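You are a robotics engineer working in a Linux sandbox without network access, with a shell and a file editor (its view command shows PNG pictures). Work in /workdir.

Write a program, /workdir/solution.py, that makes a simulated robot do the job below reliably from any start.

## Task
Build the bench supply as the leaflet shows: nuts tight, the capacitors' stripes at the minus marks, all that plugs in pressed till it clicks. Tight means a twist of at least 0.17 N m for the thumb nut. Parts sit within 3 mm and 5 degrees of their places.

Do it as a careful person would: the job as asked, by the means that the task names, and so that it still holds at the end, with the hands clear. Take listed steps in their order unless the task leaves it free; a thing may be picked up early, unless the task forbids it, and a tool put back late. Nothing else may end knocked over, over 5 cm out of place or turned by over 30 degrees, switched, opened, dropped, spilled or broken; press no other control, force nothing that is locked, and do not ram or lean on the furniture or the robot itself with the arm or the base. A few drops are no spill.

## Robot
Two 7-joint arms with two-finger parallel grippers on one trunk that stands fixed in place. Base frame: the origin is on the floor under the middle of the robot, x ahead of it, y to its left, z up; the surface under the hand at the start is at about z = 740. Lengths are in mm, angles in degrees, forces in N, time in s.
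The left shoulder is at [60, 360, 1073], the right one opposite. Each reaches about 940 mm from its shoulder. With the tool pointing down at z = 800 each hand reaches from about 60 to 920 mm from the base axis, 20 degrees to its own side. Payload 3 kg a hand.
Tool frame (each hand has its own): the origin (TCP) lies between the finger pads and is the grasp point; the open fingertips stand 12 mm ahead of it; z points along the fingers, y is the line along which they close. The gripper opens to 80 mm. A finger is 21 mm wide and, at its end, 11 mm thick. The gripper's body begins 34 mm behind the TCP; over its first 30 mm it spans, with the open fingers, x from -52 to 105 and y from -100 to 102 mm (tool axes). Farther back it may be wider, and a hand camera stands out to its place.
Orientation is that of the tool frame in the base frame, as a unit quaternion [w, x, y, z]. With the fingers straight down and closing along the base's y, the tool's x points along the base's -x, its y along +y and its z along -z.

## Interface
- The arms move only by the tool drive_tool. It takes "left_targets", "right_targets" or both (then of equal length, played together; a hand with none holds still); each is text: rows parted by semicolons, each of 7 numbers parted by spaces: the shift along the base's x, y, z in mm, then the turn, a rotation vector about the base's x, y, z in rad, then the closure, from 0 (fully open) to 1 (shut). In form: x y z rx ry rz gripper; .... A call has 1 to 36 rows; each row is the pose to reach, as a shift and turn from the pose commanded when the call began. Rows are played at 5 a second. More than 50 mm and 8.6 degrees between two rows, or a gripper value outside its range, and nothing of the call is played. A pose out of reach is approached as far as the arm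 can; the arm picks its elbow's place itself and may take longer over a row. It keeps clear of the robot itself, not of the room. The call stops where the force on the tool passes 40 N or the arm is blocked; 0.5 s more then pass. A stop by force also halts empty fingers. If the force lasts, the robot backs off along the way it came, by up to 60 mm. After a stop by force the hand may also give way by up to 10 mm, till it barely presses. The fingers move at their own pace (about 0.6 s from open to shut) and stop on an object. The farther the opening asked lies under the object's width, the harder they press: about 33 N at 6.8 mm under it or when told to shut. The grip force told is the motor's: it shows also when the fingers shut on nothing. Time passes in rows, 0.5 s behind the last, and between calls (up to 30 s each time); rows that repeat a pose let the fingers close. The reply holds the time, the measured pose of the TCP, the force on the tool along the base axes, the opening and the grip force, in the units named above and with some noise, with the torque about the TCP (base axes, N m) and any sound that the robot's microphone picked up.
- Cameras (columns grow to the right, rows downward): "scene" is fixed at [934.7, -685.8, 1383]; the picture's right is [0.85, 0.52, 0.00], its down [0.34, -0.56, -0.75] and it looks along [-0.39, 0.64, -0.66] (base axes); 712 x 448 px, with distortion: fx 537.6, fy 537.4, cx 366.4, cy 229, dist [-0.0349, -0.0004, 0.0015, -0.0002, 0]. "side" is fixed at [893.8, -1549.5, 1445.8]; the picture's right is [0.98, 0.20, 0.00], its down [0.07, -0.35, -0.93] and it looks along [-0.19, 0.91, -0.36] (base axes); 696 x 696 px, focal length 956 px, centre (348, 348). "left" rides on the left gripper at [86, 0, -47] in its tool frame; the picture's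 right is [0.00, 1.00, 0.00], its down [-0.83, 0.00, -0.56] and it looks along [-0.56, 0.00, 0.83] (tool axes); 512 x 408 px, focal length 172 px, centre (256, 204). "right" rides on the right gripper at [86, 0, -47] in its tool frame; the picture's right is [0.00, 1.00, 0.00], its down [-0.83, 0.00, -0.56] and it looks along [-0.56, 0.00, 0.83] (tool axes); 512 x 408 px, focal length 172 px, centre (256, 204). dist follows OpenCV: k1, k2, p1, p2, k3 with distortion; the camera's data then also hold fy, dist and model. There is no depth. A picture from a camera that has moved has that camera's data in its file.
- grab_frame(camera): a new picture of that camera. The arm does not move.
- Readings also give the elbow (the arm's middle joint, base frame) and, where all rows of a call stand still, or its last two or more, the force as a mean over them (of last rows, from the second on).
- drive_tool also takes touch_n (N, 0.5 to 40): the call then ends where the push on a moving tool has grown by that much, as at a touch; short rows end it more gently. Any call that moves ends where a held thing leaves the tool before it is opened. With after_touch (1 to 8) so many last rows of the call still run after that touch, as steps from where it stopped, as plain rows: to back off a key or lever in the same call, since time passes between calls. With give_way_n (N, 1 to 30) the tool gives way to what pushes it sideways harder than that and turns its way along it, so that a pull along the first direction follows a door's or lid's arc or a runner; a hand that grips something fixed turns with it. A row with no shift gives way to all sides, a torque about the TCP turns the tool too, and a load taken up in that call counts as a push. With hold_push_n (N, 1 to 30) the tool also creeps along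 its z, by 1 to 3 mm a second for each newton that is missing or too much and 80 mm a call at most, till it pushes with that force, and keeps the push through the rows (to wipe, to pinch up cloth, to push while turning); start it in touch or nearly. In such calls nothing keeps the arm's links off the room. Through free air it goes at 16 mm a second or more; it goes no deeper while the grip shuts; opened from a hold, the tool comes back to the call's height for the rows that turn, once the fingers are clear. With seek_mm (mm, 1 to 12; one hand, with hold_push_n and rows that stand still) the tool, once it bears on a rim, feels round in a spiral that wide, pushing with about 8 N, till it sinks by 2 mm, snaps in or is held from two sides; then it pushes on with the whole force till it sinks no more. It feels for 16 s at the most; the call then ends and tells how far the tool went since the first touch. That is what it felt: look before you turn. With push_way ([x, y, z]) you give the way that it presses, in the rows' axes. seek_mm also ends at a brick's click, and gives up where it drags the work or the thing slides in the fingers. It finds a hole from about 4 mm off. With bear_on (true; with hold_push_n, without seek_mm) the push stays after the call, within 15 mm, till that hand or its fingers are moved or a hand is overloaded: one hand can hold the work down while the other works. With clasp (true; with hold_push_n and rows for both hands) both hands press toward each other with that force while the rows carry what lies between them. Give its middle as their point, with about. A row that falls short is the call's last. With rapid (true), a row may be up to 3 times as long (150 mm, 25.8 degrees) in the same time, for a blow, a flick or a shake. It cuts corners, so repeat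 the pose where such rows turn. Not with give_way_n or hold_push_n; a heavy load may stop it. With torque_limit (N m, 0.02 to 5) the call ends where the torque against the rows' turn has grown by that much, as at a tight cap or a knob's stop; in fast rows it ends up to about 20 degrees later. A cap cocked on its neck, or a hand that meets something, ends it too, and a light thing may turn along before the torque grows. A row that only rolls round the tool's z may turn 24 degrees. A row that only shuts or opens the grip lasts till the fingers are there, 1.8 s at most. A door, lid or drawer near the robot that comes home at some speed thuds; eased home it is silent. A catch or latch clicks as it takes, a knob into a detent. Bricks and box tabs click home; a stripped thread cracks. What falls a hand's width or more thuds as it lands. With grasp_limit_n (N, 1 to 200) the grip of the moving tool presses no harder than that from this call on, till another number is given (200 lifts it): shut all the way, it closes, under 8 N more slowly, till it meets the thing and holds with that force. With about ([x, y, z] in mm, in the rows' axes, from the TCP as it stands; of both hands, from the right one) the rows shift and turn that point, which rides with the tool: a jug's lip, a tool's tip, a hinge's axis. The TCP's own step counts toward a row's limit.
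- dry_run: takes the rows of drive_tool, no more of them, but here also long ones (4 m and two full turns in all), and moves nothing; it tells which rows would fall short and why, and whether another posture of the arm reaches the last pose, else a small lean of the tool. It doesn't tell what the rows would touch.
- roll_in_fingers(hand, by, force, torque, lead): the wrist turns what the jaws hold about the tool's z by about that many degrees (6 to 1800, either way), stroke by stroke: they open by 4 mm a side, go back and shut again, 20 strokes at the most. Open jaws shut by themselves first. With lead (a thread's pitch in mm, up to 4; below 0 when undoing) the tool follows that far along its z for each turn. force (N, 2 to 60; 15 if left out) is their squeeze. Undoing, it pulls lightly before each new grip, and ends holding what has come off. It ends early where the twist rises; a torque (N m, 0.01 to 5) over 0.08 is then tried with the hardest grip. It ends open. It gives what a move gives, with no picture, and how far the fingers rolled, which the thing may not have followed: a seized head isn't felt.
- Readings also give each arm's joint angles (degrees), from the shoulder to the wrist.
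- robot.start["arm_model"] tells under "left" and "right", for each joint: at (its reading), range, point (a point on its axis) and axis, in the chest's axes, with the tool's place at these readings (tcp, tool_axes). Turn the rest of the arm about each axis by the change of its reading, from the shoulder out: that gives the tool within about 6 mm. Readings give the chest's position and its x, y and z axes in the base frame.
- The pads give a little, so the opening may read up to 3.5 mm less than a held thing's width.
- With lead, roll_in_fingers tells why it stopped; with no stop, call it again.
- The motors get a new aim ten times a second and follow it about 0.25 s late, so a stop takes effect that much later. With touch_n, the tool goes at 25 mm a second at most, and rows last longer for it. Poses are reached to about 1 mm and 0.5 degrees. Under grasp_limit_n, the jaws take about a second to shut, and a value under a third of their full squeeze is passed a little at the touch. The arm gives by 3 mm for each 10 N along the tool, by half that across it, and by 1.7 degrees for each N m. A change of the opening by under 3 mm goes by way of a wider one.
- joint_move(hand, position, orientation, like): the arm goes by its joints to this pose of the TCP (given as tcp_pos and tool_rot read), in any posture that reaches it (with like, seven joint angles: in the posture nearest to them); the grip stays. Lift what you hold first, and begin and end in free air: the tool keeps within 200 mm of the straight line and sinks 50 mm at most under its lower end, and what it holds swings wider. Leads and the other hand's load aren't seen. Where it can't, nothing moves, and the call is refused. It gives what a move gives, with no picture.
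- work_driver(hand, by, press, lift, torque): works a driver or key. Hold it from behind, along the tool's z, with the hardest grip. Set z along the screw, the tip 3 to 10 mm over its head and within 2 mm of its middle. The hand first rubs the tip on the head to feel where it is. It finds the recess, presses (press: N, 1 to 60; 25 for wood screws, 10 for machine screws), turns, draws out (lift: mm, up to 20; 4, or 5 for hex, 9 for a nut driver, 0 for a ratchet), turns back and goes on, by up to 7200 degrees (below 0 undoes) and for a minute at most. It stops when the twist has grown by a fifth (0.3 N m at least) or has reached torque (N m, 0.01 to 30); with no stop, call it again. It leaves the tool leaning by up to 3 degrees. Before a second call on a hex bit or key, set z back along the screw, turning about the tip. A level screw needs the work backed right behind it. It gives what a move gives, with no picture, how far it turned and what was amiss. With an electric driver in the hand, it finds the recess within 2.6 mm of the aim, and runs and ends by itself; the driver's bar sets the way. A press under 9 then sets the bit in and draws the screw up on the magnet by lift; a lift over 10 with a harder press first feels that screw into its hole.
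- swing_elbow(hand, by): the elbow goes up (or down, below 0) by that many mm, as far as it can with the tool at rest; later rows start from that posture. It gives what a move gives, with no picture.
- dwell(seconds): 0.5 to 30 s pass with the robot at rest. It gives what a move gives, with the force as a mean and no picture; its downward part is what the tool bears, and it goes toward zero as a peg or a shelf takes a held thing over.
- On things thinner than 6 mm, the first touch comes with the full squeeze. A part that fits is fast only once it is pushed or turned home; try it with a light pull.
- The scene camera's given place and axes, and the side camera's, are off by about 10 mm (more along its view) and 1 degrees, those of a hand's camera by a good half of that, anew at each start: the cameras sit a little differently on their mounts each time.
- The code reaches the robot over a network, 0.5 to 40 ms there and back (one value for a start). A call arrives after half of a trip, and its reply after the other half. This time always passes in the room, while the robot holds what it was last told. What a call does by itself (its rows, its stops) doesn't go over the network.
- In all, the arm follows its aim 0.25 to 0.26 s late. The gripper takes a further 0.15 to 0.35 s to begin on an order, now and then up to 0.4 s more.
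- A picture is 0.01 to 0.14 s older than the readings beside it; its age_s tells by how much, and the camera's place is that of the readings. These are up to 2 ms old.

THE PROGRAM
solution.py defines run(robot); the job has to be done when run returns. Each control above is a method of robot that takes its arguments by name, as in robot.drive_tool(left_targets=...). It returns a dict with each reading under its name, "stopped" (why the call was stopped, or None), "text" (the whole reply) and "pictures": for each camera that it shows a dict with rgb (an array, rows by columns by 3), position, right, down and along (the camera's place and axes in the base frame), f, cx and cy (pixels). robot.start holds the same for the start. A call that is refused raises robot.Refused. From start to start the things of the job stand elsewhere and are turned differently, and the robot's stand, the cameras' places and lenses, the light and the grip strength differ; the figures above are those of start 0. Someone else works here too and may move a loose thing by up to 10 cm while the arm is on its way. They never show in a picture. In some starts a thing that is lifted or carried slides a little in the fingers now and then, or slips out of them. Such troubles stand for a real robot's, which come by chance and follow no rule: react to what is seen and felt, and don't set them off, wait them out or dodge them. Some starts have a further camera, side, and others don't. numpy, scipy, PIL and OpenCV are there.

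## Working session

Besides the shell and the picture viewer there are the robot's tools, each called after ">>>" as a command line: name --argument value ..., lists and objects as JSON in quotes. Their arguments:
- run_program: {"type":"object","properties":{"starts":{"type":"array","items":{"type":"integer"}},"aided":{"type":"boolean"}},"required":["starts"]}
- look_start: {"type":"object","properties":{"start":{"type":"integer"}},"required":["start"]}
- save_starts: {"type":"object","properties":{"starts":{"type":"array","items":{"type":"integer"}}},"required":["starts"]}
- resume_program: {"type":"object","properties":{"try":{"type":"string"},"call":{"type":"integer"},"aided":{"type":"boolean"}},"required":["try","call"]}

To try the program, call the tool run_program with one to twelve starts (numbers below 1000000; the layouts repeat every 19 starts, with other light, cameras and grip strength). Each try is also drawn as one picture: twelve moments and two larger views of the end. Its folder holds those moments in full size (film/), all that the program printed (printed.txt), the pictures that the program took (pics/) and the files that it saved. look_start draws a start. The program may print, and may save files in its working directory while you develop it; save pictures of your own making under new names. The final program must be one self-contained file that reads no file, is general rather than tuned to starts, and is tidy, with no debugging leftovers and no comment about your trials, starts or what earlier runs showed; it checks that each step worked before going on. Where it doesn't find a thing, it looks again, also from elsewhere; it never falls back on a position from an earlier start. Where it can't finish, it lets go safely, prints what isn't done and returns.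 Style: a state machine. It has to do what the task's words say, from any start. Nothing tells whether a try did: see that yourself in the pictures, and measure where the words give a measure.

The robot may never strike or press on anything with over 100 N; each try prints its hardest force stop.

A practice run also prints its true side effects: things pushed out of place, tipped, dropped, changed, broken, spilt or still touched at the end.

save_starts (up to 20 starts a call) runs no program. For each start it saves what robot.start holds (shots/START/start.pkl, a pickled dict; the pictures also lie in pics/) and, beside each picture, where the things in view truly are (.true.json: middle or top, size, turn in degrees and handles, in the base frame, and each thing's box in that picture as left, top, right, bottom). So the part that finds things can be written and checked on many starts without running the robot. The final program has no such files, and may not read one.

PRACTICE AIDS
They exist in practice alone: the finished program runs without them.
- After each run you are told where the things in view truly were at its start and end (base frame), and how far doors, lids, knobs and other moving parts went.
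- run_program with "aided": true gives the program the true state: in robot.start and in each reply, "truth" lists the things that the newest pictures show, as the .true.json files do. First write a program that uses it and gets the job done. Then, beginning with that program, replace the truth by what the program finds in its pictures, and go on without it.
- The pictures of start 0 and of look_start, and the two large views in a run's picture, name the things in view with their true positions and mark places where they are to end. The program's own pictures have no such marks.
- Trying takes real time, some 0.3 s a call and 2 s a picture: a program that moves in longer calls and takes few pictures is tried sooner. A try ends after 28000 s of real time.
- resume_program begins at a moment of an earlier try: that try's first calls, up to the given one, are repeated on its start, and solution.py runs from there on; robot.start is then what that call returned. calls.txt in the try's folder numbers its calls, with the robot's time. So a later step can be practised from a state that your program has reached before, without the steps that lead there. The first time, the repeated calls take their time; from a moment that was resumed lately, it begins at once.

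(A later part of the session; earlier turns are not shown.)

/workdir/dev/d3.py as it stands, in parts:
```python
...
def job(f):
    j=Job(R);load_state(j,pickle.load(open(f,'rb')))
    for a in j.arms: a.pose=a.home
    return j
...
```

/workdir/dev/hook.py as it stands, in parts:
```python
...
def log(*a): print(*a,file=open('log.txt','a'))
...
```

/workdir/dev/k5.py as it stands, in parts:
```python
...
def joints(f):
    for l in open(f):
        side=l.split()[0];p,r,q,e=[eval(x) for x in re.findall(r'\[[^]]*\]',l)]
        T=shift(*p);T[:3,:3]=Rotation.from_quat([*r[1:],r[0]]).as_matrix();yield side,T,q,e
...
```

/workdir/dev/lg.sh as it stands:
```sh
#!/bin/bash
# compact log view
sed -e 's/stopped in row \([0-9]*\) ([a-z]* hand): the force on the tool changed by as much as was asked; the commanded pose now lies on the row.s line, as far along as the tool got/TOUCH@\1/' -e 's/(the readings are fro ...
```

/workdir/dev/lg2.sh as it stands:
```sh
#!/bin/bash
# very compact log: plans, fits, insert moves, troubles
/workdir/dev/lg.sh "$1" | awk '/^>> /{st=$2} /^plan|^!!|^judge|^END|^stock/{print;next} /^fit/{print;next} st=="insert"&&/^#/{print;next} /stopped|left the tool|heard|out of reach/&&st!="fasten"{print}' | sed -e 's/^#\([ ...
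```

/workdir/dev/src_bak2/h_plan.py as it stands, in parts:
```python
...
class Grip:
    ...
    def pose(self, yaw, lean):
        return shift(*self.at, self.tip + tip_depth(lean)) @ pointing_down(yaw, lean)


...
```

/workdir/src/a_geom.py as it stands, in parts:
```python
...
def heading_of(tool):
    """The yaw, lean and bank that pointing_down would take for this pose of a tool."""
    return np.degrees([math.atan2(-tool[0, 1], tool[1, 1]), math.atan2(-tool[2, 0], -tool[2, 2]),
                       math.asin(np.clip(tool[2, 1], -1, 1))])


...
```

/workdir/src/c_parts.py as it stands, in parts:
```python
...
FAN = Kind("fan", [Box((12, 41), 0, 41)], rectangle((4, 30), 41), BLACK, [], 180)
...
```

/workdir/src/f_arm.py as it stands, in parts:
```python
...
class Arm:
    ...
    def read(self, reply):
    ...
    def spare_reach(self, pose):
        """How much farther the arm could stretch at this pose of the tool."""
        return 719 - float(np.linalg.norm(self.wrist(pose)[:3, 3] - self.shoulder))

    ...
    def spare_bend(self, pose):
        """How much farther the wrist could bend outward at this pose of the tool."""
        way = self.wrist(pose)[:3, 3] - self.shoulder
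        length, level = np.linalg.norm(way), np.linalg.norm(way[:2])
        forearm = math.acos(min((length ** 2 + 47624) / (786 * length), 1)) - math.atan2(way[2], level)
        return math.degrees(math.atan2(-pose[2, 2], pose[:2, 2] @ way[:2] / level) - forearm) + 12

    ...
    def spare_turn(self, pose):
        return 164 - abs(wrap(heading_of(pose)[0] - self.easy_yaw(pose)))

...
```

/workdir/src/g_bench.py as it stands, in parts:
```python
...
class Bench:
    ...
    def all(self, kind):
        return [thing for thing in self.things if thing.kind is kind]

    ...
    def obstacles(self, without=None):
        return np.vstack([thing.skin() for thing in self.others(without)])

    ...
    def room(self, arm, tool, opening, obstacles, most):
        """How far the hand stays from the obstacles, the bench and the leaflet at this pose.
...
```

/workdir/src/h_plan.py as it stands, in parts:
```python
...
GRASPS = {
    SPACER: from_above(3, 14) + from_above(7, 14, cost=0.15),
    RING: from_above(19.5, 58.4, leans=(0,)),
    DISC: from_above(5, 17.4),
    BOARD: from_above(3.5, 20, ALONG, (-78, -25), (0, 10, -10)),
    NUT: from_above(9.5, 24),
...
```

```bash
cd /workdir && echo == 32; dev/lg2.sh runs/028_start32/log.txt 200 | sed -n '1,8p' | cut -c1-2000 | head -1 | cut -c1-10;  grep '^stock' runs/028_start32/log.txt | tr '(' '\n' | cut -c1-70 | sed -n '3,24p'; dev/lg.sh runs/028_start32/log.txt | grep -A14 'did not get the panel' | cut -c1-200 | tail -3;  dev/lg2.sh runs/028_start32/log.txt 200 | grep -A12 'did not get the panel'; echo == 37;  dev/lg2.sh runs/028_start37/log.txt 200 | sed -n '/^plan fan/,/^plan panel/p' | grep -v -e ^slid -e ^hold | cut -c1-180
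```

```text
== 32
stock [(ch
'board', '[575.9 186.9 12.0 | yaw -45.0 tilt 0.0]'), 
'panel', '[715.1 33.7 0.0 | yaw 46.6 tilt 0.0]'), 
'transformer', '[385.0 94.0 0.0 | yaw -49.6 tilt 0.0]'), 
'clamp disc', '[417.5 23.3 0.0 | yaw -49.6 tilt 0.0]'), 
'heat sink', '[823.8 -265.0 32.0 | yaw -44.9 tilt 0.0]'), 
'relay', '[750.1 -191.6 32.0 | yaw -44.9 tilt 0.0]'), 
'fuse carrier', '[786.2 -227.5 32.0 | yaw -44.9 tilt 0.0]'), 
'capacitor', '[770.1 -324.5 11.0 | yaw -45.0 tilt 0.0]'), 
'capacitor', '[731.9 -286.4 11.0 | yaw -45.0 tilt 0.0]'), 
'rectifier', '[693.7 -248.2 11.0 | yaw -45.0 tilt 0.0]'), 
'meter', '[842.6 -139.0 0.0 | yaw -30.1 tilt 0.0]'), 
'thumb nut', '[468.0 120.7 0.0 | yaw -49.6 tilt 0.0]'), 
'thumb nut', '[433.1 160.0 0.0 | yaw -49.6 tilt 0.0]'), 
'thumb nut', '[483.4 75.8 0.0 | yaw -49.6 tilt 0.0]'), 
'spacer', '[525.3 118.2 0.0 | yaw -49.6 tilt 0.0]'), 
'spacer', '[510.2 151.9 0.0 | yaw -49.6 tilt 0.0]'), 
'fan', '[920.9 -145.7 0.0 | yaw -58.0 tilt 0.0]'), 
'red knob', '[825.1 -48.3 0.0 | yaw -49.6 tilt 0.0]'), 
'blue knob', '[778.5 -117.2 0.0 | yaw -49.6 tilt 0.0]'), 
'high rack', '[788.5 -229.6 0.0 | yaw -44.9 tilt 0.0]'), 
'low rack', '[731.9 -286.2 0.0 | yaw -45.0 tilt 0.0]'), 
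'test rig', '[1015.3 -273.6 0.0 | yaw -44.9 tilt 0.0]'), 
judge anyhow panel [w062, w063, w064, w065] [715. 34. 740.] 90 [714.9 34.8 -0.3 | yaw 46.3 tilt 0.0] [715. 35. 768.] 0.75 cpu 11
judge located panel [714.9 34.8 0.0 | yaw 46.3 tilt 0.0]
>> choose panel
!! TROUBLE pick Trouble(the fingers did not get the panel)
judge anyhow panel [w062, w063, w064, w065] [715. 34. 740.] 90 [714.9 34.8 -0.3 | yaw 46.3 tilt 0.0] [715. 35. 768.] 0.75 cpu 11
judge located panel [714.9 34.8 0.0 | yaw 46.3 tilt 0.0]
plan panel PLUG right score 0.89 ease 1.00/1.00 w 43 skew 0 z 57 lean 0->0 bank 0 yaw 46->-50 open 55/55 cost 0.05 [714.9 34.8 0.0 | yaw 46.3 tilt 0.0] cpu 0
slid panel [-0.3 0.1 -0.4] [0. 0. 0.] 0.72
slid panel [-0.3 0.4 0.4] [0. 0. 0.] 0.45
slid panel [-0.2 0.3 -0.4] [0. 0. 0.] 0.37
hold panel [0.3 0.1 0.3] [-0. 0.3 -0.3] 0.69
fit follow_chassis chassis [-0.4 0.2 0. ] [0. 0. 0.] 0.89
#452 {t4} F[0.7, 0.1, 0.3] op 42.0 err [0.6 -0.9 16.2] [-0.1 0.2 -0.1]
#453 {t4} F[0.5, -1.1, -0.3] op 42.0 err [0.6 1.1 11.5] [0.1 -0.5 -0.1]
#454 {t4} F[0.2, 0.4, -1.4] op 42.0 err [-0.2 0.3 11. ] [0.2 -0.2 -0.1]
#455 {t4} F[0.1, -0.3, -1.4] op 41.9 / TOUCH@5 err [-0.1 -0. 7. ] [-0.1 -0. 0. ]
== 37
plan fan REST right score -0.29 ease 0.60/1.00 w 12 skew -24 z 43 lean -45->-45 bank 0 yaw 206->120 open 41/24 cost 0.37 [919.4 -134.1 0.0 | yaw -40.3 tilt 0.0] cpu 2
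judge pick fan [-0.7 -0.6 0. ] 2.0 0.44
#400 {t4} F[-0.2, 0.2, -0.4] op 11.2 err [0.7 -1.3 8.1] [0.3 -0.1 0.2]
#401 {t4} F[1.4, -0.1, -0.9] op 11.2 err [1.7 1.2 5.7] [-0.1 0.2 0. ]
#402 {t4} F[0.3, 0.2, -0.5] op 11.2 err [-1.7 -0.2 1.1] [-0. 0.3 0.2]
#403 {t4} F[0.2, -0.3, -0.4] op 11.2 err [0.8 1.4 -3.2] [-0.1 -0.2 -0.2]
plan fan STACK right score 0.95 ease 1.00/1.00 w 41 skew 0 z 36 lean 0->0 bank 0 yaw 30->133 open 53/53 cost 0.00 [436.6 127.1 -3.2 | yaw -150.2 tilt 0.0] cpu 0
judge pick fan [-3.1 0.8 0. ] -3.3 0.58
fit follow_chassis chassis [0.4 -0.3 0. ] [0. 0. -0.2] 0.66
#415 {t4} F[0.3, 0.4, -0.4] op 40.2 err [0.2 0.9 20.1] [0.2 0.1 0.4]
#416 {t4} F[0.4, 0.1, -0.1] op 40.2 err [0.2 -0.8 16.7] [-0.3 -0.2 -0.1]
#417 {t4} F[0.5, -0.9, 0.0] op 40.2 err [-0.6 0.2 14.5] [0.1 0.2 0. ]
#418 {t4} F[0.0, -0.9, 0.2] op 40.2 TOUCH@7 err [-1.7 0.9 6.8] [0.1 0.2 0. ]
#419 {t8} F[-0.1, -0.9, 0.7] op 40.2 TOUCH@6 err [-0.9 -0.1 6.8] [0.1 0.2 0. ]
#420 {t13} F[0.0, 0.0, -0.1] op 40.2 TOUCH@8 err [-1. 0.2 6.7] [-0.3 -0.1 -0.1]
#421 {t19} F[1.1, 0.2, 0.8] op 40.2 TOUCH@9 err [-0.2 0.7 6.6] [-0.3 -0.4 -0.1]
judge check fan [0.4 0.7 0. ] 0.3 0.20
!! TROUBLE check Trouble(the fan is not seen in its place)
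judge anyhow fan [w058, w059, w060, w061] [661. -50. 740.] 90 [640.3 -26.0 35.2 | yaw -49.9 tilt 105.4] [654. -40. 770.] 0.44 cpu 10
judge anyhow fan [w062, w063, w064, w065] [654. -40. 770.] 30 [663.8 -5.4 24.8 | yaw 41.7 tilt 85.3] [650. 9. 767.] 0.30 cpu 9
judge anyhow fan [w066, w067, w068, w069] [599. -49. 740.] 90 [580.4 -124.4 30.8 | yaw 38.6 tilt 90.6] [595. -139. 771.] 0.20 cpu 11
judge anyhow fan [w070, w071, w072, w073] [687. 33. 740.] 90 [649.9 -17.8 29.9 | yaw 126.9 tilt 96.4] [664. -33. 768.] 0.37 cpu 9
judge anyhow fan [w074, w075, w076, w077] [664. -33. 768.] 30 [667.9 -25.3 34.0 | yaw 13.1 tilt 91.5] [653. -39. 773.] 0.55 cpu 9
judge located fan [665.1 -52.1 23.3 | yaw -48.1 tilt 60.3]
plan fan REST right score -0.42 ease 1.00/1.00 w 41 skew 0 z 19 lean -0->-30 bank -2 yaw 133->150 open 53/53 cost 0.01 [665.1 -52.1 23.3 | yaw -48.1 tilt 60.3] cpu 15
#476 {t4} F[-0.8, -0.4, -0.4] op 40.1 err [0.2 -0.5 8. ] [-0.1 0. 0.1]
#477 {t4} F[1.2, -0.7, 0.1] op 40.1 err [-0.2 -0.8 4. ] [-0.1 0. 0.1]
#478 {t4} F[-0.5, -0.5, -0.2] op 40.1 err [0.1 0.2 1.5] [-0.2 -0.4 0.1]
#479 {t4} F[0.0, -0.9, 1.5] op 40.1 TOUCH@5 err [-0.3 0.5 -2.7] [-0.1 0.3 -0.3]
judge anyhow fan [w079, w080, w081, w082] [436. 127. 740.] 90 [447.4 145.1 6.1 | yaw 60.2 tilt 90.0] [437. 127. 746.] 0.82 cpu 8
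judge located fan [419.4 137.5 6.1 | yaw 150.2 tilt 90.0]
plan fan REST right score -0.44 ease 1.00/1.00 w 41 skew 0 z 12 lean 0->0 bank -0 yaw -30->90 open 53/53 cost 0.00 [419.4 137.5 6.1 | yaw 150.2 tilt 90.0] cpu 12
#498 {t4} F[-0.2, -0.5, 0.1] op 39.7 err [0.6 0.9 7.3] [0.2 0.4 -0.1]
#499 {t4} F[-0.3, 0.0, 0.2] op 39.7 err [-0.7 0.8 4.8] [0.2 -0.2 -0. ]
#500 {t4} F[0.1, -0.3, 0.5] op 39.7 err [0.4 -1.1 0.9] [0.2 -0.2 -0. ]
#501 {t4} F[-0.7, -0.5, -0.2] op 39.7 TOUCH@3 err [0.3 -1. 0.5] [0.2 -0.2 -0. ]
judge anyhow fan [w084, w085, w086, w087] [435. 126. 740.] 90 [436.7 104.9 6.0 | yaw -88.8 tilt 90.0] [436. 125. 746.] 0.69 cpu 8
judge located fan [436.7 104.9 6.0 | yaw -88.8 tilt 90.0]
plan fan REST left score -0.16 ease 0.58/1.00 w 41 skew 0 z 37 lean 31->-53 bank -0 yaw -89->-60 open 53/53 cost 0.20 [436.7 104.9 6.0 | yaw -88.8 tilt 90.0] cpu 6
#521 {t4} F[1.1, -0.1, 0.7] op 39.6 err [-0.5 0.8 7.6] [0.1 0.3 0.1]
#522 {t4} F[-0.2, -0.9, 0.3] op 39.6 err [1.4 0.1 4.6] [0.4 -0.2 -0.3]
#523 {t4} F[0.3, -0.4, 0.4] op 39.6 err [-1.2 -0. 1.1] [-0.2 -0.1 0.3]
#524 {t4} F[0.0, 0.8, 1.1] op 39.6 TOUCH@4 err [0. 0. -0.8] [-0.2 -0.1 0.3]
judge anyhow fan [w089, w090, w091, w092] [436. 127. 740.] 90 [418.3 113.3 20.7 | yaw -59.1 tilt 90.0] [436. 124. 761.] 0.69 cpu 10
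judge located fan [435.9 123.8 0.0 | yaw -59.1 tilt 0.0]
plan fan STACK right score 0.93 ease 1.00/1.00 w 41 skew 0 z 36 lean 0->0 bank 0 yaw 121->133 open 53/53 cost 0.00 [435.9 123.8 0.0 | yaw -59.1 tilt 0.0] cpu 0
fit follow_chassis chassis [0.1 0.3 0. ] [0. 0. 0.1] 0.74
#544 {t4} F[1.3, -0.2, 0.4] op 39.9 err [-0.4 -1.2 22.1] [-0. -0.1 0.2]
#545 {t4} F[-0.5, -0.6, -0.5] op 39.9 err [-1. -0.3 17. ] [-0. -0.1 0.2]
#546 {t4} F[-0.4, -0.3, -0.3] op 39.9 err [1. 0.7 13.6] [-0. -0.1 -0.4]
#547 {t4} F[-0.2, -0.5, -0.3] op 39.9 TOUCH@5 err [0.8 0.8 12.4] [0.1 0. -0.4]
#548 {t8} F[1.0, -0.3, 1.1] op 39.9 TOUCH@6 err [0.4 0.9 12.4] [0.1 0. -0.4]
#549 {t15} F[-0.2, 0.5, -0.5] op 39.9 err [-1. -1.7 16.6] [-0.2 0.4 0.2]
#550 {t15} F[0.6, 0.7, -0.7] op 39.9 err [1. 0.7 15. ] [0. 0. 0.2]
#551 {t4} F[0.6, -0.5, -0.4] op 39.9 TOUCH@5 err [0.8 1.3 12.5] [0. 0. 0.2]
#552 {t8} F[-1.7, 0.6, 0.3] op 39.9 TOUCH@6 err [0.2 1.4 12.4] [0. 0. 0.2]
#553 {p10, seek_mm: 4} F[-0.2, -0.4, 1.2] op 39.9  [-2.9, 1.3, -12.8] /  it sank and bears again, or is held from two sides err [-2.2 0.6 -0.5] [0.2 -0.5 0. ]
judge check fan [-0.4 0.8 0. ] 0.6 0.60
plan panel PLUG right score 0.90 ease 1.00/1.00 w 43 skew 0 z 57 lean 0->0 bank 0 yaw 42->-47 open 55/55 cost 0.05 [719.5 20.6 0.0 | yaw 42.0 tilt 0.0] cpu 0
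```

```bash
cd /workdir && grep '^stock' runs/028_start36/log.txt | tr '(' '\n' | cut -c1-70 | sed -n '3,24p' | grep -e fan -e knob -e meter -e rig -e panel; grep -c dry_run runs/028_start36/log.txt; sed -n '/^>> choose fan/,$p' runs/028_start36/log.txt | head -24 | cut -c1-250; cat > dev/d5.py <<'E'
exec(open('/workdir/dev/d3.py').read().split("if __name__")[0])
j=job(sorted(glob.glob('runs/028_start36/st_*'))[-1]);b=j.bench;t=b.all(FAN)[0];a=j.arms[0] if j.arms[0].side=='right' else j.arms[1];O=b.obstacles(t)
rows=[]
for g in GRASPS[FAN]:
    T=t.pose@g.approach
    if a.spare_reach(T)>-8: rows.append((a.spare_reach(T),a.spare_turn(T),a.spare_bend(T),b.room(a,T,g.span+5,O,15),g.width,g.skew,*heading_of(T)[:2]))
for r in sorted(rows,reverse=True): print(*['%6.1f'%v for v in r])
E
OMP_NUM_THREADS=1 python3 dev/d5.py
```

```text
'panel', '[703.8 28.5 0.0 | yaw 27.6 tilt 0.0]'), 
'meter', '[774.6 -78.4 0.0 | yaw -43.3 tilt 0.0]'), 
'fan', '[940.3 -211.4 0.0 | yaw -50.9 tilt 0.0]'), 
'red knob', '[848.5 -190.7 0.0 | yaw -46.4 tilt 0.0]'), 
'blue knob', '[893.6 -154.5 0.0 | yaw -46.4 tilt 0.0]'), 
'test rig', '[1015.6 -274.0 0.0 | yaw -44.9 tilt 0.0]'), 
67
>> choose fan
   #381 dry_run {} right hand would fall short: row 5, 6, 7, 8, 9 (row 5: joint 3, 7 at its end (1 is at the shoulder); short by 6.0 mm and 5.0 degrees; another posture of the arm reaches the last pose)
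   #381 dry_run {} right hand would fall short: row 5, 6, 7, 8 (row 5: joint 3, 7 at its end (1 is at the shoulder); short by 6.0 mm and 5.0 degrees; another posture of the arm reaches the last pose)
   #381 dry_run {} right hand would fall short: row 5, 6, 7 (row 5: joint 3, 7 at its end (1 is at the shoulder); short by 6.0 mm and 5.0 degrees; another posture of the arm reaches the last pose)
   #381 dry_run {} right hand would fall short: row 5, 6, 7 (row 5: joint 3, 7 at its end (1 is at the shoulder); short by 6.0 mm and 5.0 degrees; another posture of the arm reaches the last pose)
!! TROUBLE choose Trouble('there is no way to take the fan')
>> recover fan
>> choose fan
>> locate fan
   #382 t=745 drive r n=16 last=[287.3, -230.9, -0.8]  -> 902.6 -276.3 104.3 F[0.7, -0.8, 0.0] M[0.01, 0.01, -0.01] op 80.0 g 0 
   look w052_right
   #384 t=752 drive r n=36 last=[-19.1, 112.6, -25.5]  -> 883.8 -163.3 79.1 F[0.1, -0.5, -0.4] M[0.0, 0.02, 0.01] op 80.0 g 0 
   #385 t=753 drive r n=2 last=[-0.3, -0.4, -0.5]  -> 883.7 -163.2 77.8 F[-0.2, -0.8, 0.2] M[-0.01, 0.02, 0.0] op 80.0 g 0 
   look w053_right
   #387 t=756 drive r n=11 last=[-1.2, -48.2, -6.9]  -> 882.8 -210.8 70.9 F[0.4, -0.1, 0.7] M[-0.05, 0.03, 0.0] op 80.0 g 0 
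   look w054_right
   #389 t=758 drive r n=8 last=[3.2, -20.3, 0.0]  -> 885.8 -232.0 71.3 F[0.3, 0.4, 0.2] M[0.0, 0.01, -0.02] op 80.0 g 0 
   look w055_right
judge anyhow fan ['w052', 'w053', 'w054', 'w055'] [ 940. -211.  740.] 90 [954.8 -197.2 21.3 | yaw -47.6 tilt 90.0] [ 940. -211.  761.] 0.91 cpu 10
judge located fan [939.7 -211.1 0.0 | yaw -47.6 tilt 0.0]
>> choose fan
   #390 dry_run {} right hand would fall short: row 1, 2, 3, 4, 5 (row 1: joint 3, 7 at its end (1 is at the shoulder); short by 42.0 mm and 17.0 degrees; another posture of the arm reaches the last pose)
   #390 dry_run {} right hand would fall short: row 1, 2, 3, 4, 5 (row 1: joint 3, 7 at its end (1 is at the shoulder); short by 42.0 mm and 17.0 degrees; another posture of the arm reaches the last pose)
   #390 dry_run {} right hand would fall short: row 1, 2, 3, 4 (row 1: joint 3, 7 at its end (1 is at the shoulder); short by 42.0 mm and 17.0 degrees; another posture of the arm reaches the last pose)
  12.3   21.8   21.2   -2.7   12.0  -24.0 -164.9  -52.0
  11.9    6.8   16.3   -3.4   12.0  -12.0 -152.9  -59.0
  11.9   22.0   30.5   13.4   12.0  -24.0 -164.9  -45.0
  10.5    7.2   24.0    6.8   12.0  -12.0 -152.9  -52.0
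  10.3   -7.7   21.0   -1.6   12.0    0.0 -140.9  -59.0
   9.5    7.7   33.6   13.9   12.0  -12.0 -152.9  -45.0
   8.7   21.7   13.7  -19.2   12.0  -24.0 -164.9  -59.0
   8.4   -7.1   30.4    6.7   12.0    0.0 -140.9  -52.0
   7.1   22.2   41.7   15.0   12.0  -24.0 -164.9  -38.0
   4.4    8.2   45.2   15.0   12.0  -12.0 -152.9  -38.0
   3.3   -6.3   42.0   13.7   12.0    0.0 -140.9  -45.0
  -0.2  -10.2   35.1   -1.1   12.0   12.0 -128.9  -59.0
  -2.4  -11.0   45.9    1.2   12.0   12.0 -128.9  -52.0
  -4.8   -5.9   47.4    7.1   12.0    0.0 -140.9  -45.0
  -5.2   -5.5   56.0   15.0   12.0    0.0 -140.9  -38.0
  -6.5  -12.0   53.9    4.2   12.0   12.0 -128.9  -45.0
```

View /workdir/runs/028_start36/film/11_1055s.png

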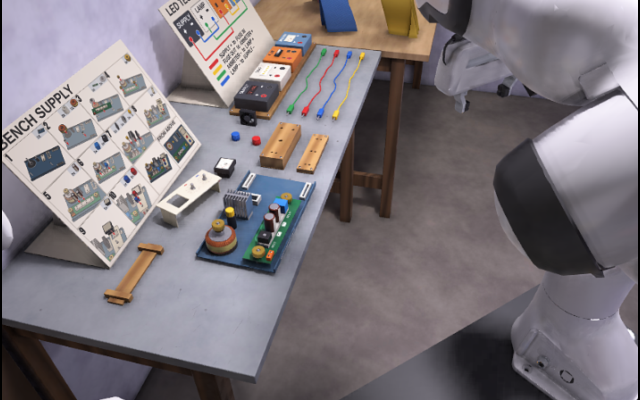

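```bash
cd /workdir && python3 - <<'E'
import re
for run,key in(('028_start36','>> choose fan'),('028_start31','>> choose blue knob'),('026_start27','>> choose fan')):
    L=open(f'runs/{run}/log.txt').read().split('\n');J=open(f'runs/{run}/joints.txt').read().split('\n');n=0;idx=[]
    for l in L:
        if re.match(r'   #\d+ t=',l): n+=1
        if l.startswith('>> choose'): idx.append((n,l))
    print(run)
    for n,l in idx[8:22]: print('  ',l[10:22].ljust(12),re.findall(r'\[[^]]*\]',J[n-1])[2:],J[n-1][0])
E
grep -n 'home\|350\.' runs/028_start36/joints.txt | head -5 | cut -c1-170; grep 'right \[3[45]' runs/028*/joints.txt | cut -d']' -f3,4 | head -30
```

```text
028_start36
   capacitor    ['[23.3, 26.6, 11.2, 117.1, -8.2, 36.9, 85.3]', '[247.0, 261.8, 1318.0]'] l
   capacitor    ['[-93.2, -35.7, 126.9, 125.8, 45.8, 40.4, 18.5]', '[138.5, -140.7, 1300.2]'] r
   relay        ['[-99.8, -38.2, 122.8, 120.8, 61.2, 58.3, 41.5]', '[169.2, -145.9, 1294.7]'] r
   rectifier    ['[-94.6, -46.0, 120.6, 121.1, 56.8, 47.9, 36.9]', '[151.2, -109.2, 1259.9]'] r
   fuse carrier ['[-83.0, -44.2, 119.5, 125.0, 57.2, 46.2, 45.2]', '[99.1, -104.1, 1270.7]'] r
   heat sink    ['[-90.5, -58.0, 118.6, 106.0, 52.0, 51.3, 52.8]', '[134.2, -73.7, 1206.9]'] r
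   fan          ['[-100.0, -54.4, 121.4, 103.1, 55.9, 57.0, 44.1]', '[177.8, -92.8, 1224.3]'] r
   fan          ['[-100.0, -54.4, 121.4, 103.1, 55.9, 57.0, 44.1]', '[177.8, -92.8, 1224.3]'] r
   fan          ['[-157.3, -68.6, 155.6, 57.9, 38.1, 40.1, -209.1]', '[369.4, -270.0, 1118.4]'] r
   fan          ['[-157.3, -68.6, 155.6, 57.9, 38.1, 40.1, -209.1]', '[369.4, -270.0, 1118.4]'] r
   fan          ['[-157.6, -79.9, 125.6, 46.3, 93.4, 67.8, 91.9]', '[380.6, -299.8, 1079.5]'] r
   fan          ['[-157.6, -79.9, 125.6, 46.3, 93.4, 67.8, 91.9]', '[380.6, -299.8, 1079.5]'] r
   fan          ['[-156.1, -69.5, 153.1, 57.0, 40.1, 41.4, -209.0]', '[368.0, -265.2, 1115.5]'] r
   fan          ['[-156.1, -69.5, 153.1, 57.0, 40.1, 41.4, -209.0]', '[368.0, -265.2, 1115.5]'] r
028_start31
   capacitor    ['[21.2, 26.4, 10.4, 117.1, -7.9, 37.0, 69.5]', '[256.6, 264.5, 1321.5]'] l
   capacitor    ['[13.1, 25.9, 20.3, 123.1, -15.7, 33.2, 63.2]', '[255.1, -282.2, 1323.8]'] r
   relay        ['[4.3, 26.2, 24.1, 121.4, 11.0, 36.4, 75.4]', '[264.2, -309.2, 1320.8]'] r
   rectifier    ['[19.0, 27.1, 9.3, 121.1, -11.0, 32.0, 85.8]', '[260.3, -278.3, 1316.4]'] r
   fuse carrier ['[25.0, 26.1, 11.5, 123.6, -9.9, 31.1, 92.8]', '[242.7, -252.8, 1322.6]'] r
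   heat sink    ['[33.6, 36.2, 2.3, 102.8, -17.4, 41.2, 96.7]', '[267.5, -216.8, 1278.3]'] r
   fan          ['[24.8, 38.0, 6.6, 100.4, -6.7, 41.9, 82.8]', '[292.2, -243.8, 1272.0]'] r
   fan          ['[52.2, 43.0, 7.2, 93.7, -26.4, 85.8, -18.5]', '[220.2, -137.7, 1251.3]'] r
   panel        ['[10.4, 42.3, 18.8, 96.7, -18.4, 44.1, -94.0]', '[321.6, -286.0, 1255.7]'] r
   meter        ['[34.8, 31.3, -15.0, 111.3, 10.4, 38.0, 58.2]', '[263.4, -243.4, 1299.7]'] r
   red knob     ['[17.8, 39.7, 4.8, 94.9, -4.7, 45.7, -16.6]', '[309.7, -272.0, 1262.5]'] r
   blue knob    ['[-14.6, 40.3, 38.9, 104.9, -34.0, 47.0, -170.0]', '[317.2, -372.5, 1273.3]'] r
   blue knob    ['[-14.6, 40.3, 38.9, 104.9, -34.0, 47.0, -170.0]', '[317.2, -372.5, 1273.3]'] r
   blue knob    ['[17.4, 62.8, 3.2, 64.3, -47.6, 33.1, -105.4]', '[363.6, -261.3, 1143.4]'] r
026_start27
   capacitor    ['[20.9, 26.3, 11.6, 117.5, -8.6, 36.9, 86.6]', '[253.8, 268.0, 1319.2]'] l
   capacitor    ['[12.8, 24.4, 20.6, 125.5, -15.7, 32.4, 65.3]', '[250.3, -286.1, 1331.7]'] r
   relay        ['[4.0, 24.5, 24.2, 124.3, 13.1, 34.6, 75.9]', '[259.9, -315.0, 1330.5]'] r
   rectifier    ['[17.2, 25.7, 10.2, 123.7, -8.3, 31.0, 83.8]', '[257.8, -284.7, 1322.4]'] r
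   fuse carrier ['[28.7, 24.4, 8.2, 126.0, -10.4, 29.9, 95.4]', '[233.9, -250.4, 1328.6]'] r
   heat sink    ['[35.4, 34.5, 0.0, 105.7, -15.7, 40.0, 97.4]', '[262.5, -216.2, 1286.6]'] r
   fan          ['[25.7, 36.1, 5.0, 104.0, -4.4, 39.9, 83.1]', '[285.8, -243.5, 1276.9]'] r
   fan          ['[22.1, 48.2, 47.5, 106.0, -66.1, 91.5, -20.1]', '[290.3, -200.8, 1241.7]'] r
   panel        ['[-19.6, 57.5, 55.5, 97.7, -57.4, 57.2, -71.8]', '[355.3, -395.2, 1205.6]'] r
   meter        ['[-23.6, 44.4, 47.2, 108.2, -44.4, 47.3, 7.7]', '[324.4, -408.8, 1260.5]'] r
   red knob     ['[-17.5, 49.1, 46.0, 97.0, -42.8, 53.3, 6.0]', '[340.4, -383.9, 1236.5]'] r
   blue knob    ['[-33.8, 53.8, 61.7, 106.4, -57.2, 57.8, -156.7]', '[333.5, -455.9, 1228.4]'] r
                ['[-37.0, 46.1, 59.5, 115.1, -52.8, 51.4, -147.9]', '[308.1, -457.3, 1261.7]'] r
1:right [350.5, -400.2, 1049.2] [0.0, 0.0, 1.0, 0.0] [-22.7, -48.7, 14.3, 162.7, 11.7, 65.6, -18.1] [-100.4, -269.4, 1338.8]
12:right [350.3, -399.6, 1050.6] [0.0, 0.0, 1.0, 0.001] [-45.7, -56.9, 34.8, 161.1, 30.1, 72.9, -34.5] [-63.4, -165.2, 1303.4]
50:left [350.7, 97.3, 772.2] [0.003, 0.99, -0.141, 0.002] [-32.1, 41.2, 59.2, 147.8, -78.7, 34.9, -100.6] [299.8, 426.5, 1283.4]
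51:left [350.5, 97.1, 772.2] [0.002, 0.99, -0.141, 0.001] [-32.1, 41.2, 59.2, 147.8, -78.6, 35.0, -100.6] [300.0, 427.4, 1281.3]
52:left [350.5, 97.4, 779.6] [0.003, 0.99, -0.141, 0.002] [-33.4, 40.1, 60.8, 148.5, -77.0, 35.0, -101.7] [295.1, 428.8, 1289.0]
 [-2.9, -47.8, -4.7, 163.1, -3.8, 64.7, -4.4] [-121.0, -355.7, 1348.3
 [-19.5, -48.4, 11.6, 163.0, 9.3, 65.0, -15.6] [-107.3, -284.2, 1344.0
 [-42.1, -55.2, 31.9, 161.5, 27.3, 71.4, -32.0] [-75.4, -179.5, 1310.8
 [-2.2, -47.6, -5.2, 162.9, -4.2, 64.7, -3.9] [-114.0, -361.3, 1346.0
 [-18.6, -47.9, 10.1, 162.9, 8.1, 64.8, -15.1] [-106.6, -290.0, 1346.5
 [-48.9, -59.1, 37.5, 161.1, 32.7, 74.5, -37.3] [-57.2, -146.6, 1292.4
 [-2.5, -47.7, -5.0, 163.0, -4.0, 64.5, -4.1] [-117.3, -359.8, 1344.8
 [-24.5, -49.3, 16.0, 162.5, 13.1, 66.4, -19.2] [-99.8, -262.9, 1341.2
 [-55.5, -63.7, 42.4, 160.3, 38.0, 78.7, -41.9] [-38.8, -115.9, 1265.7
 [-2.4, -47.9, -5.2, 163.1, -4.2, 64.7, -4.1] [-119.1, -361.3, 1345.3
 [-19.9, -48.4, 11.4, 162.9, 9.4, 65.3, -16.2] [-106.8, -280.5, 1342.4
 [-12.9, -48.0, 4.9, 163.2, 4.1, 64.7, -11.5] [-114.3, -309.9, 1342.9
 [-1.8, -47.8, -5.8, 162.9, -4.8, 64.7, -3.7] [-117.2, -364.0, 1344.2
 [-18.3, -48.2, 10.3, 162.9, 8.3, 65.0, -14.4] [-106.9, -291.0, 1342.1
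 [-40.7, -54.1, 30.4, 161.4, 26.0, 71.0, -31.0] [-73.3, -189.1, 1318.9
 [-1.5, -47.8, -6.3, 163.0, -5.1, 64.7, -3.6] [-118.7, -363.2, 1344.7
 [-17.4, -48.0, 9.3, 162.6, 7.6, 65.5, -14.2] [-108.2, -293.7, 1343.4
 [-24.6, -49.4, 16.3, 162.5, 13.6, 66.7, -19.7] [-102.5, -257.7, 1335.8
 [-3.8, -47.8, -4.0, 163.0, -3.2, 64.8, -5.1] [-117.9, -356.8, 1344.3
 [-19.0, -48.1, 10.5, 162.7, 9.0, 65.2, -15.7] [-103.4, -288.0, 1343.5
 [-42.5, -55.5, 32.2, 161.7, 28.0, 71.3, -32.7] [-72.7, -180.4, 1309.0
 [0.2, -48.6, -8.0, 163.2, -6.6, 65.3, -2.4] [-126.1, -371.5, 1341.6
 [-16.4, -48.5, 9.1, 163.1, 7.6, 65.5, -13.5] [-112.7, -297.5, 1342.7
 [-0.5, -47.9, -7.0, 162.8, -5.7, 64.9, -2.8] [-121.3, -369.9, 1344.5
 [-19.6, -48.6, 11.3, 163.0, 9.6, 65.3, -16.1] [-106.4, -283.4, 1341.9
 [-10.0, -47.5, 2.2, 162.8, 1.6, 64.7, -9.3] [-111.8, -327.3, 1349.4
 [-22.7, -48.7, 14.3, 162.7, 11.7, 65.6, -18.1] [-100.4, -269.4, 1338.8
 [-45.7, -56.9, 34.8, 161.1, 30.1, 72.9, -34.5] [-63.4, -165.2, 1303.4
 [-54.3, -62.9, 41.9, 160.4, 37.2, 77.6, -40.8] [-41.9, -121.5, 1271.4
 [-2.0, -47.8, -5.6, 163.0, -4.6, 64.7, -3.8] [-120.8, -364.2, 1345.5
```

```bash
cd /workdir && dev/lg2.sh runs/028_start34/log.txt 200 | sed -n '/^plan thumb/,$p' | grep -v -e ^slid -e ^hold | head -40| cut -c1-200; grep -n -B3 'left the tool' runs/028_start3[345]/log.txt runs/028_start41/log.txt | grep -v err | cut -c1-260
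```

```text
plan thumb nut SCREW left score 0.99 ease 1.00/1.00 w 24 skew 0 z 22 lean 0->0 bank 0 yaw -161->-141 open 36/36 cost 0.00 [502.4 75.3 0.0 | yaw -51.3 tilt 0.0] cpu 1
judge pick thumb nut [-0.5 0.3 0. ] 0.0 0.74
fit follow_chassis chassis [-0.2 -0.1 0. ] [0. 0. -0.1] 0.69
#129 {t4} F[0.1, 0.1, -0.4] op 22.3 err [0.1 -1. 26.7] [0.2 -0.1 0.1]
#130 {t4} F[0.6, 0.1, 0.0] op 22.3 err [-1.1 0.6 20.2] [-0.2 0.3 -0.2]
#131 {t4} F[-0.3, -0.6, 0.3] op 22.3 err [0.8 0.8 18.3] [0.1 -0.1 0.1]
#132 {t4} F[0.3, -0.1, -0.1] op 22.1 TOUCH@10 err [0.1 -0.6 6.1] [0.1 0.1 0.2]
plan thumb nut SCREW left score 0.98 ease 1.00/1.00 w 24 skew 0 z 22 lean 0->0 bank 0 yaw 19->19 open 36/36 cost 0.00 [456.7 103.3 0.0 | yaw -51.3 tilt 0.0] cpu 0
judge pick thumb nut [0.1 0.6 0. ] 0.0 0.97
#178 F[-0.1, -0.9, -0.7] op 0.0  the held thing left the tool
!! TROUBLE carry Slip(the part has slipped out of the fingers)
judge anyhow thumb nut [w037, w038, w039, w040] [561. -65. 740.] 90 [535.3 24.5 2.8 | yaw -69.2 tilt 0.0] [535. 25. 751.] 0.53 cpu 8
judge anyhow thumb nut [w041, w042, w043, w044] [535. 25. 751.] 30 [535.4 24.6 3.3 | yaw -82.7 tilt 0.0] [535. 25. 751.] 0.63 cpu 7
judge located thumb nut [535.4 24.6 3.3 | yaw -82.7 tilt 0.0]
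plan thumb nut SCREW left score -0.08 ease 0.08/1.00 w 24 skew 0 z 23 lean 10->10 bank 0 yaw 37->9 open 36/36 cost 0.06 [535.4 24.6 3.3 | yaw -82.7 tilt 0.0] cpu 4
#203 F[0.3, -0.6, -0.6] op 0.2  the held thing left the tool
!! TROUBLE carry Slip(the part has slipped out of the fingers)
judge anyhow thumb nut [w045, w046, w047, w048] [588. -105. 740.] 90 [583.8 -9.5 13.5 | yaw 121.7 tilt 45.5] [589. -8. 759.] 0.54 cpu 9
judge anyhow thumb nut [w049, w050, w051, w052] [589. -8. 759.] 30 [583.4 -11.7 13.9 | yaw -130.0 tilt 53.3] [589. -9. 759.] 0.63 cpu 11
judge located thumb nut [583.4 -11.7 13.9 | yaw -130.0 tilt 53.3]
!! TROUBLE choose Trouble(there is no way to take the thumb nut)
judge anyhow thumb nut [w053, w054, w055, w056] [589. -9. 740.] 90 [583.0 -11.0 14.3 | yaw 167.3 tilt 52.2] [589. -8. 759.] 0.71 cpu 10
judge located thumb nut [583.0 -11.0 14.3 | yaw 167.3 tilt 52.2]
!! TROUBLE choose Trouble(there is no way to take the thumb nut)
judge anyhow thumb nut [w057, w058, w059, w060] [589. -8. 740.] 90 [583.0 -10.9 14.1 | yaw 5.9 tilt 51.3] [589. -8. 759.] 0.69 cpu 10
judge located thumb nut [583.0 -10.9 14.1 | yaw 5.9 tilt 51.3]
!! TROUBLE choose Trouble(there is no way to take the thumb nut)
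judge anyhow thumb nut [w061, w062, w063, w064] [589. -8. 740.] 90 [583.0 -10.9 14.1 | yaw 87.1 tilt 51.4] [589. -9. 759.] 0.72 cpu 10
judge located thumb nut [583.0 -10.9 14.1 | yaw 87.1 tilt 51.4]
!! TROUBLE choose Trouble(there is no way to take the thumb nut)
judge anyhow thumb nut [w065, w066, w067, w068] [589. -9. 740.] 90 [582.9 -10.9 14.0 | yaw -71.9 tilt 51.1] [589. -9. 759.] 0.71 cpu 9
judge located thumb nut [582.9 -10.9 14.0 | yaw -71.9 tilt 51.1]
!! TROUBLE choose Trouble(there is no way to take the thumb nut)
judge anyhow thumb nut [w069, w070, w071, w072] [589. -9. 740.] 90 [583.1 -11.1 14.3 | yaw 4.6 tilt 51.6] [589. -9. 759.] 0.74 cpu 7
judge located thumb nut [583.1 -11.1 14.3 | yaw 4.6 tilt 51.6]
!! TROUBLE choose Trouble(there is no way to take the thumb nut)
judge anyhow thumb nut [w073, w074, w075, w076] [589. -9. 740.] 90 [583.0 -11.0 14.3 | yaw 115.9 tilt 52.2] [589. -8. 759.] 0.64 cpu 11
judge located thumb nut [583.0 -11.0 14.3 | yaw 115.9 tilt 52.2]
!! TROUBLE choose Trouble(there is no way to take the thumb nut)
judge anyhow thumb nut [w077, w078, w079, w080] [589. -8. 740.] 90 [582.9 -11.0 14.1 | yaw 140.4 tilt 52.0] [589. -8. 759.] 0.74 cpu 11
runs/028_start33/log.txt-377-   #228 t=463 drive l n=3 last=[0.0, 0.0, 8.0] {'touch_n': 15} -> 403.2 148.5 29.3 F[0.6, -0.2, 0.0] M[0.01, 0.01, -0.01] op 22.6 g 24 
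runs/028_start33/log.txt-379->> carry thumb nut
runs/028_start33/log.txt:380:   #229 t=466 drive l n=16 last=[167.2, -123.5, 80.9]  -> 509.6 71.2 55.8 F[1.0, -0.1, 0.7] M[0.03, -0.03, 0.02] op 0.2 g 17 stopped in row 10 (left hand): the held thing left the tool; the commanded pose is now the measured one
--
runs/028_start34/log.txt-306-   #177 t=343 drive l n=3 last=[0.0, 0.0, 8.0] {'touch_n': 15} -> 456.6 103.4 29.7 F[0.4, 0.0, -0.6] M[0.01, 0.02, 0.02] op 21.0 g 44 
runs/028_start34/log.txt-308->> carry thumb nut
runs/028_start34/log.txt:309:   #178 t=346 drive l n=18 last=[144.6, -231.4, 54.3]  -> 561.6 -64.6 70.5 F[-0.1, -0.9, -0.7] M[0.07, 0.04, -0.04] op 0.0 g 34 stopped in row 13 (left hand): the held thing left the tool; the commanded pose is now the measured one
--
runs/028_start34/log.txt-346-   #202 t=407 drive l n=3 last=[0.0, 0.0, 8.0] {'touch_n': 15} -> 535.9 25.4 34.1 F[0.8, 0.5, 0.5] M[0.0, 0.02, -0.05] op 22.5 g 44 
runs/028_start34/log.txt-348->> carry thumb nut
runs/028_start34/log.txt:349:   #203 t=410 drive l n=13 last=[65.3, -153.5, 49.3]  -> 588.8 -104.5 73.4 F[0.3, -0.6, -0.6] M[0.04, 0.03, 0.02] op 0.2 g 33 stopped in row 11 (left hand): the held thing left the tool; the commanded pose is now the measured one
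--
runs/028_start35/log.txt-844-   #461 t=888 drive r n=3 last=[0.0, 0.0, 8.0] {'touch_n': 15} -> 821.2 -17.8 26.7 F[0.5, 0.0, -0.2] M[-0.01, 0.0, -0.01] op 19.4 g 29 
runs/028_start35/log.txt-846->> carry red knob
runs/028_start35/log.txt:847:   #462 t=890 drive r n=23 last=[-161.6, -134.8, 78.0]  -> 773.0 -56.3 56.3 F[0.1, 0.6, 0.2] M[-0.03, 0.0, -0.02] op 0.0 g 23 stopped in row 9 (right hand): the held thing left the tool; the commanded pose is now the measured one
--
runs/028_start41/log.txt-233-   #125 t=228 drive l n=3 last=[0.0, 0.0, 8.0] {'touch_n': 15} -> 450.1 66.2 28.8 F[0.0, -0.2, -0.8] M[-0.03, -0.01, 0.03] op 21.2 g 33 
runs/028_start41/log.txt-235->> carry thumb nut
runs/028_start41/log.txt:236:   #126 t=229 drive l n=10 last=[13.0, -97.3, 54.1]  -> 457.6 6.2 72.8 F[-0.1, -0.9, 0.3] M[0.09, -0.06, -0.02] op 0.0 g 23 stopped in row 7 (left hand): the held thing left the tool; the commanded pose is now the measured one
```

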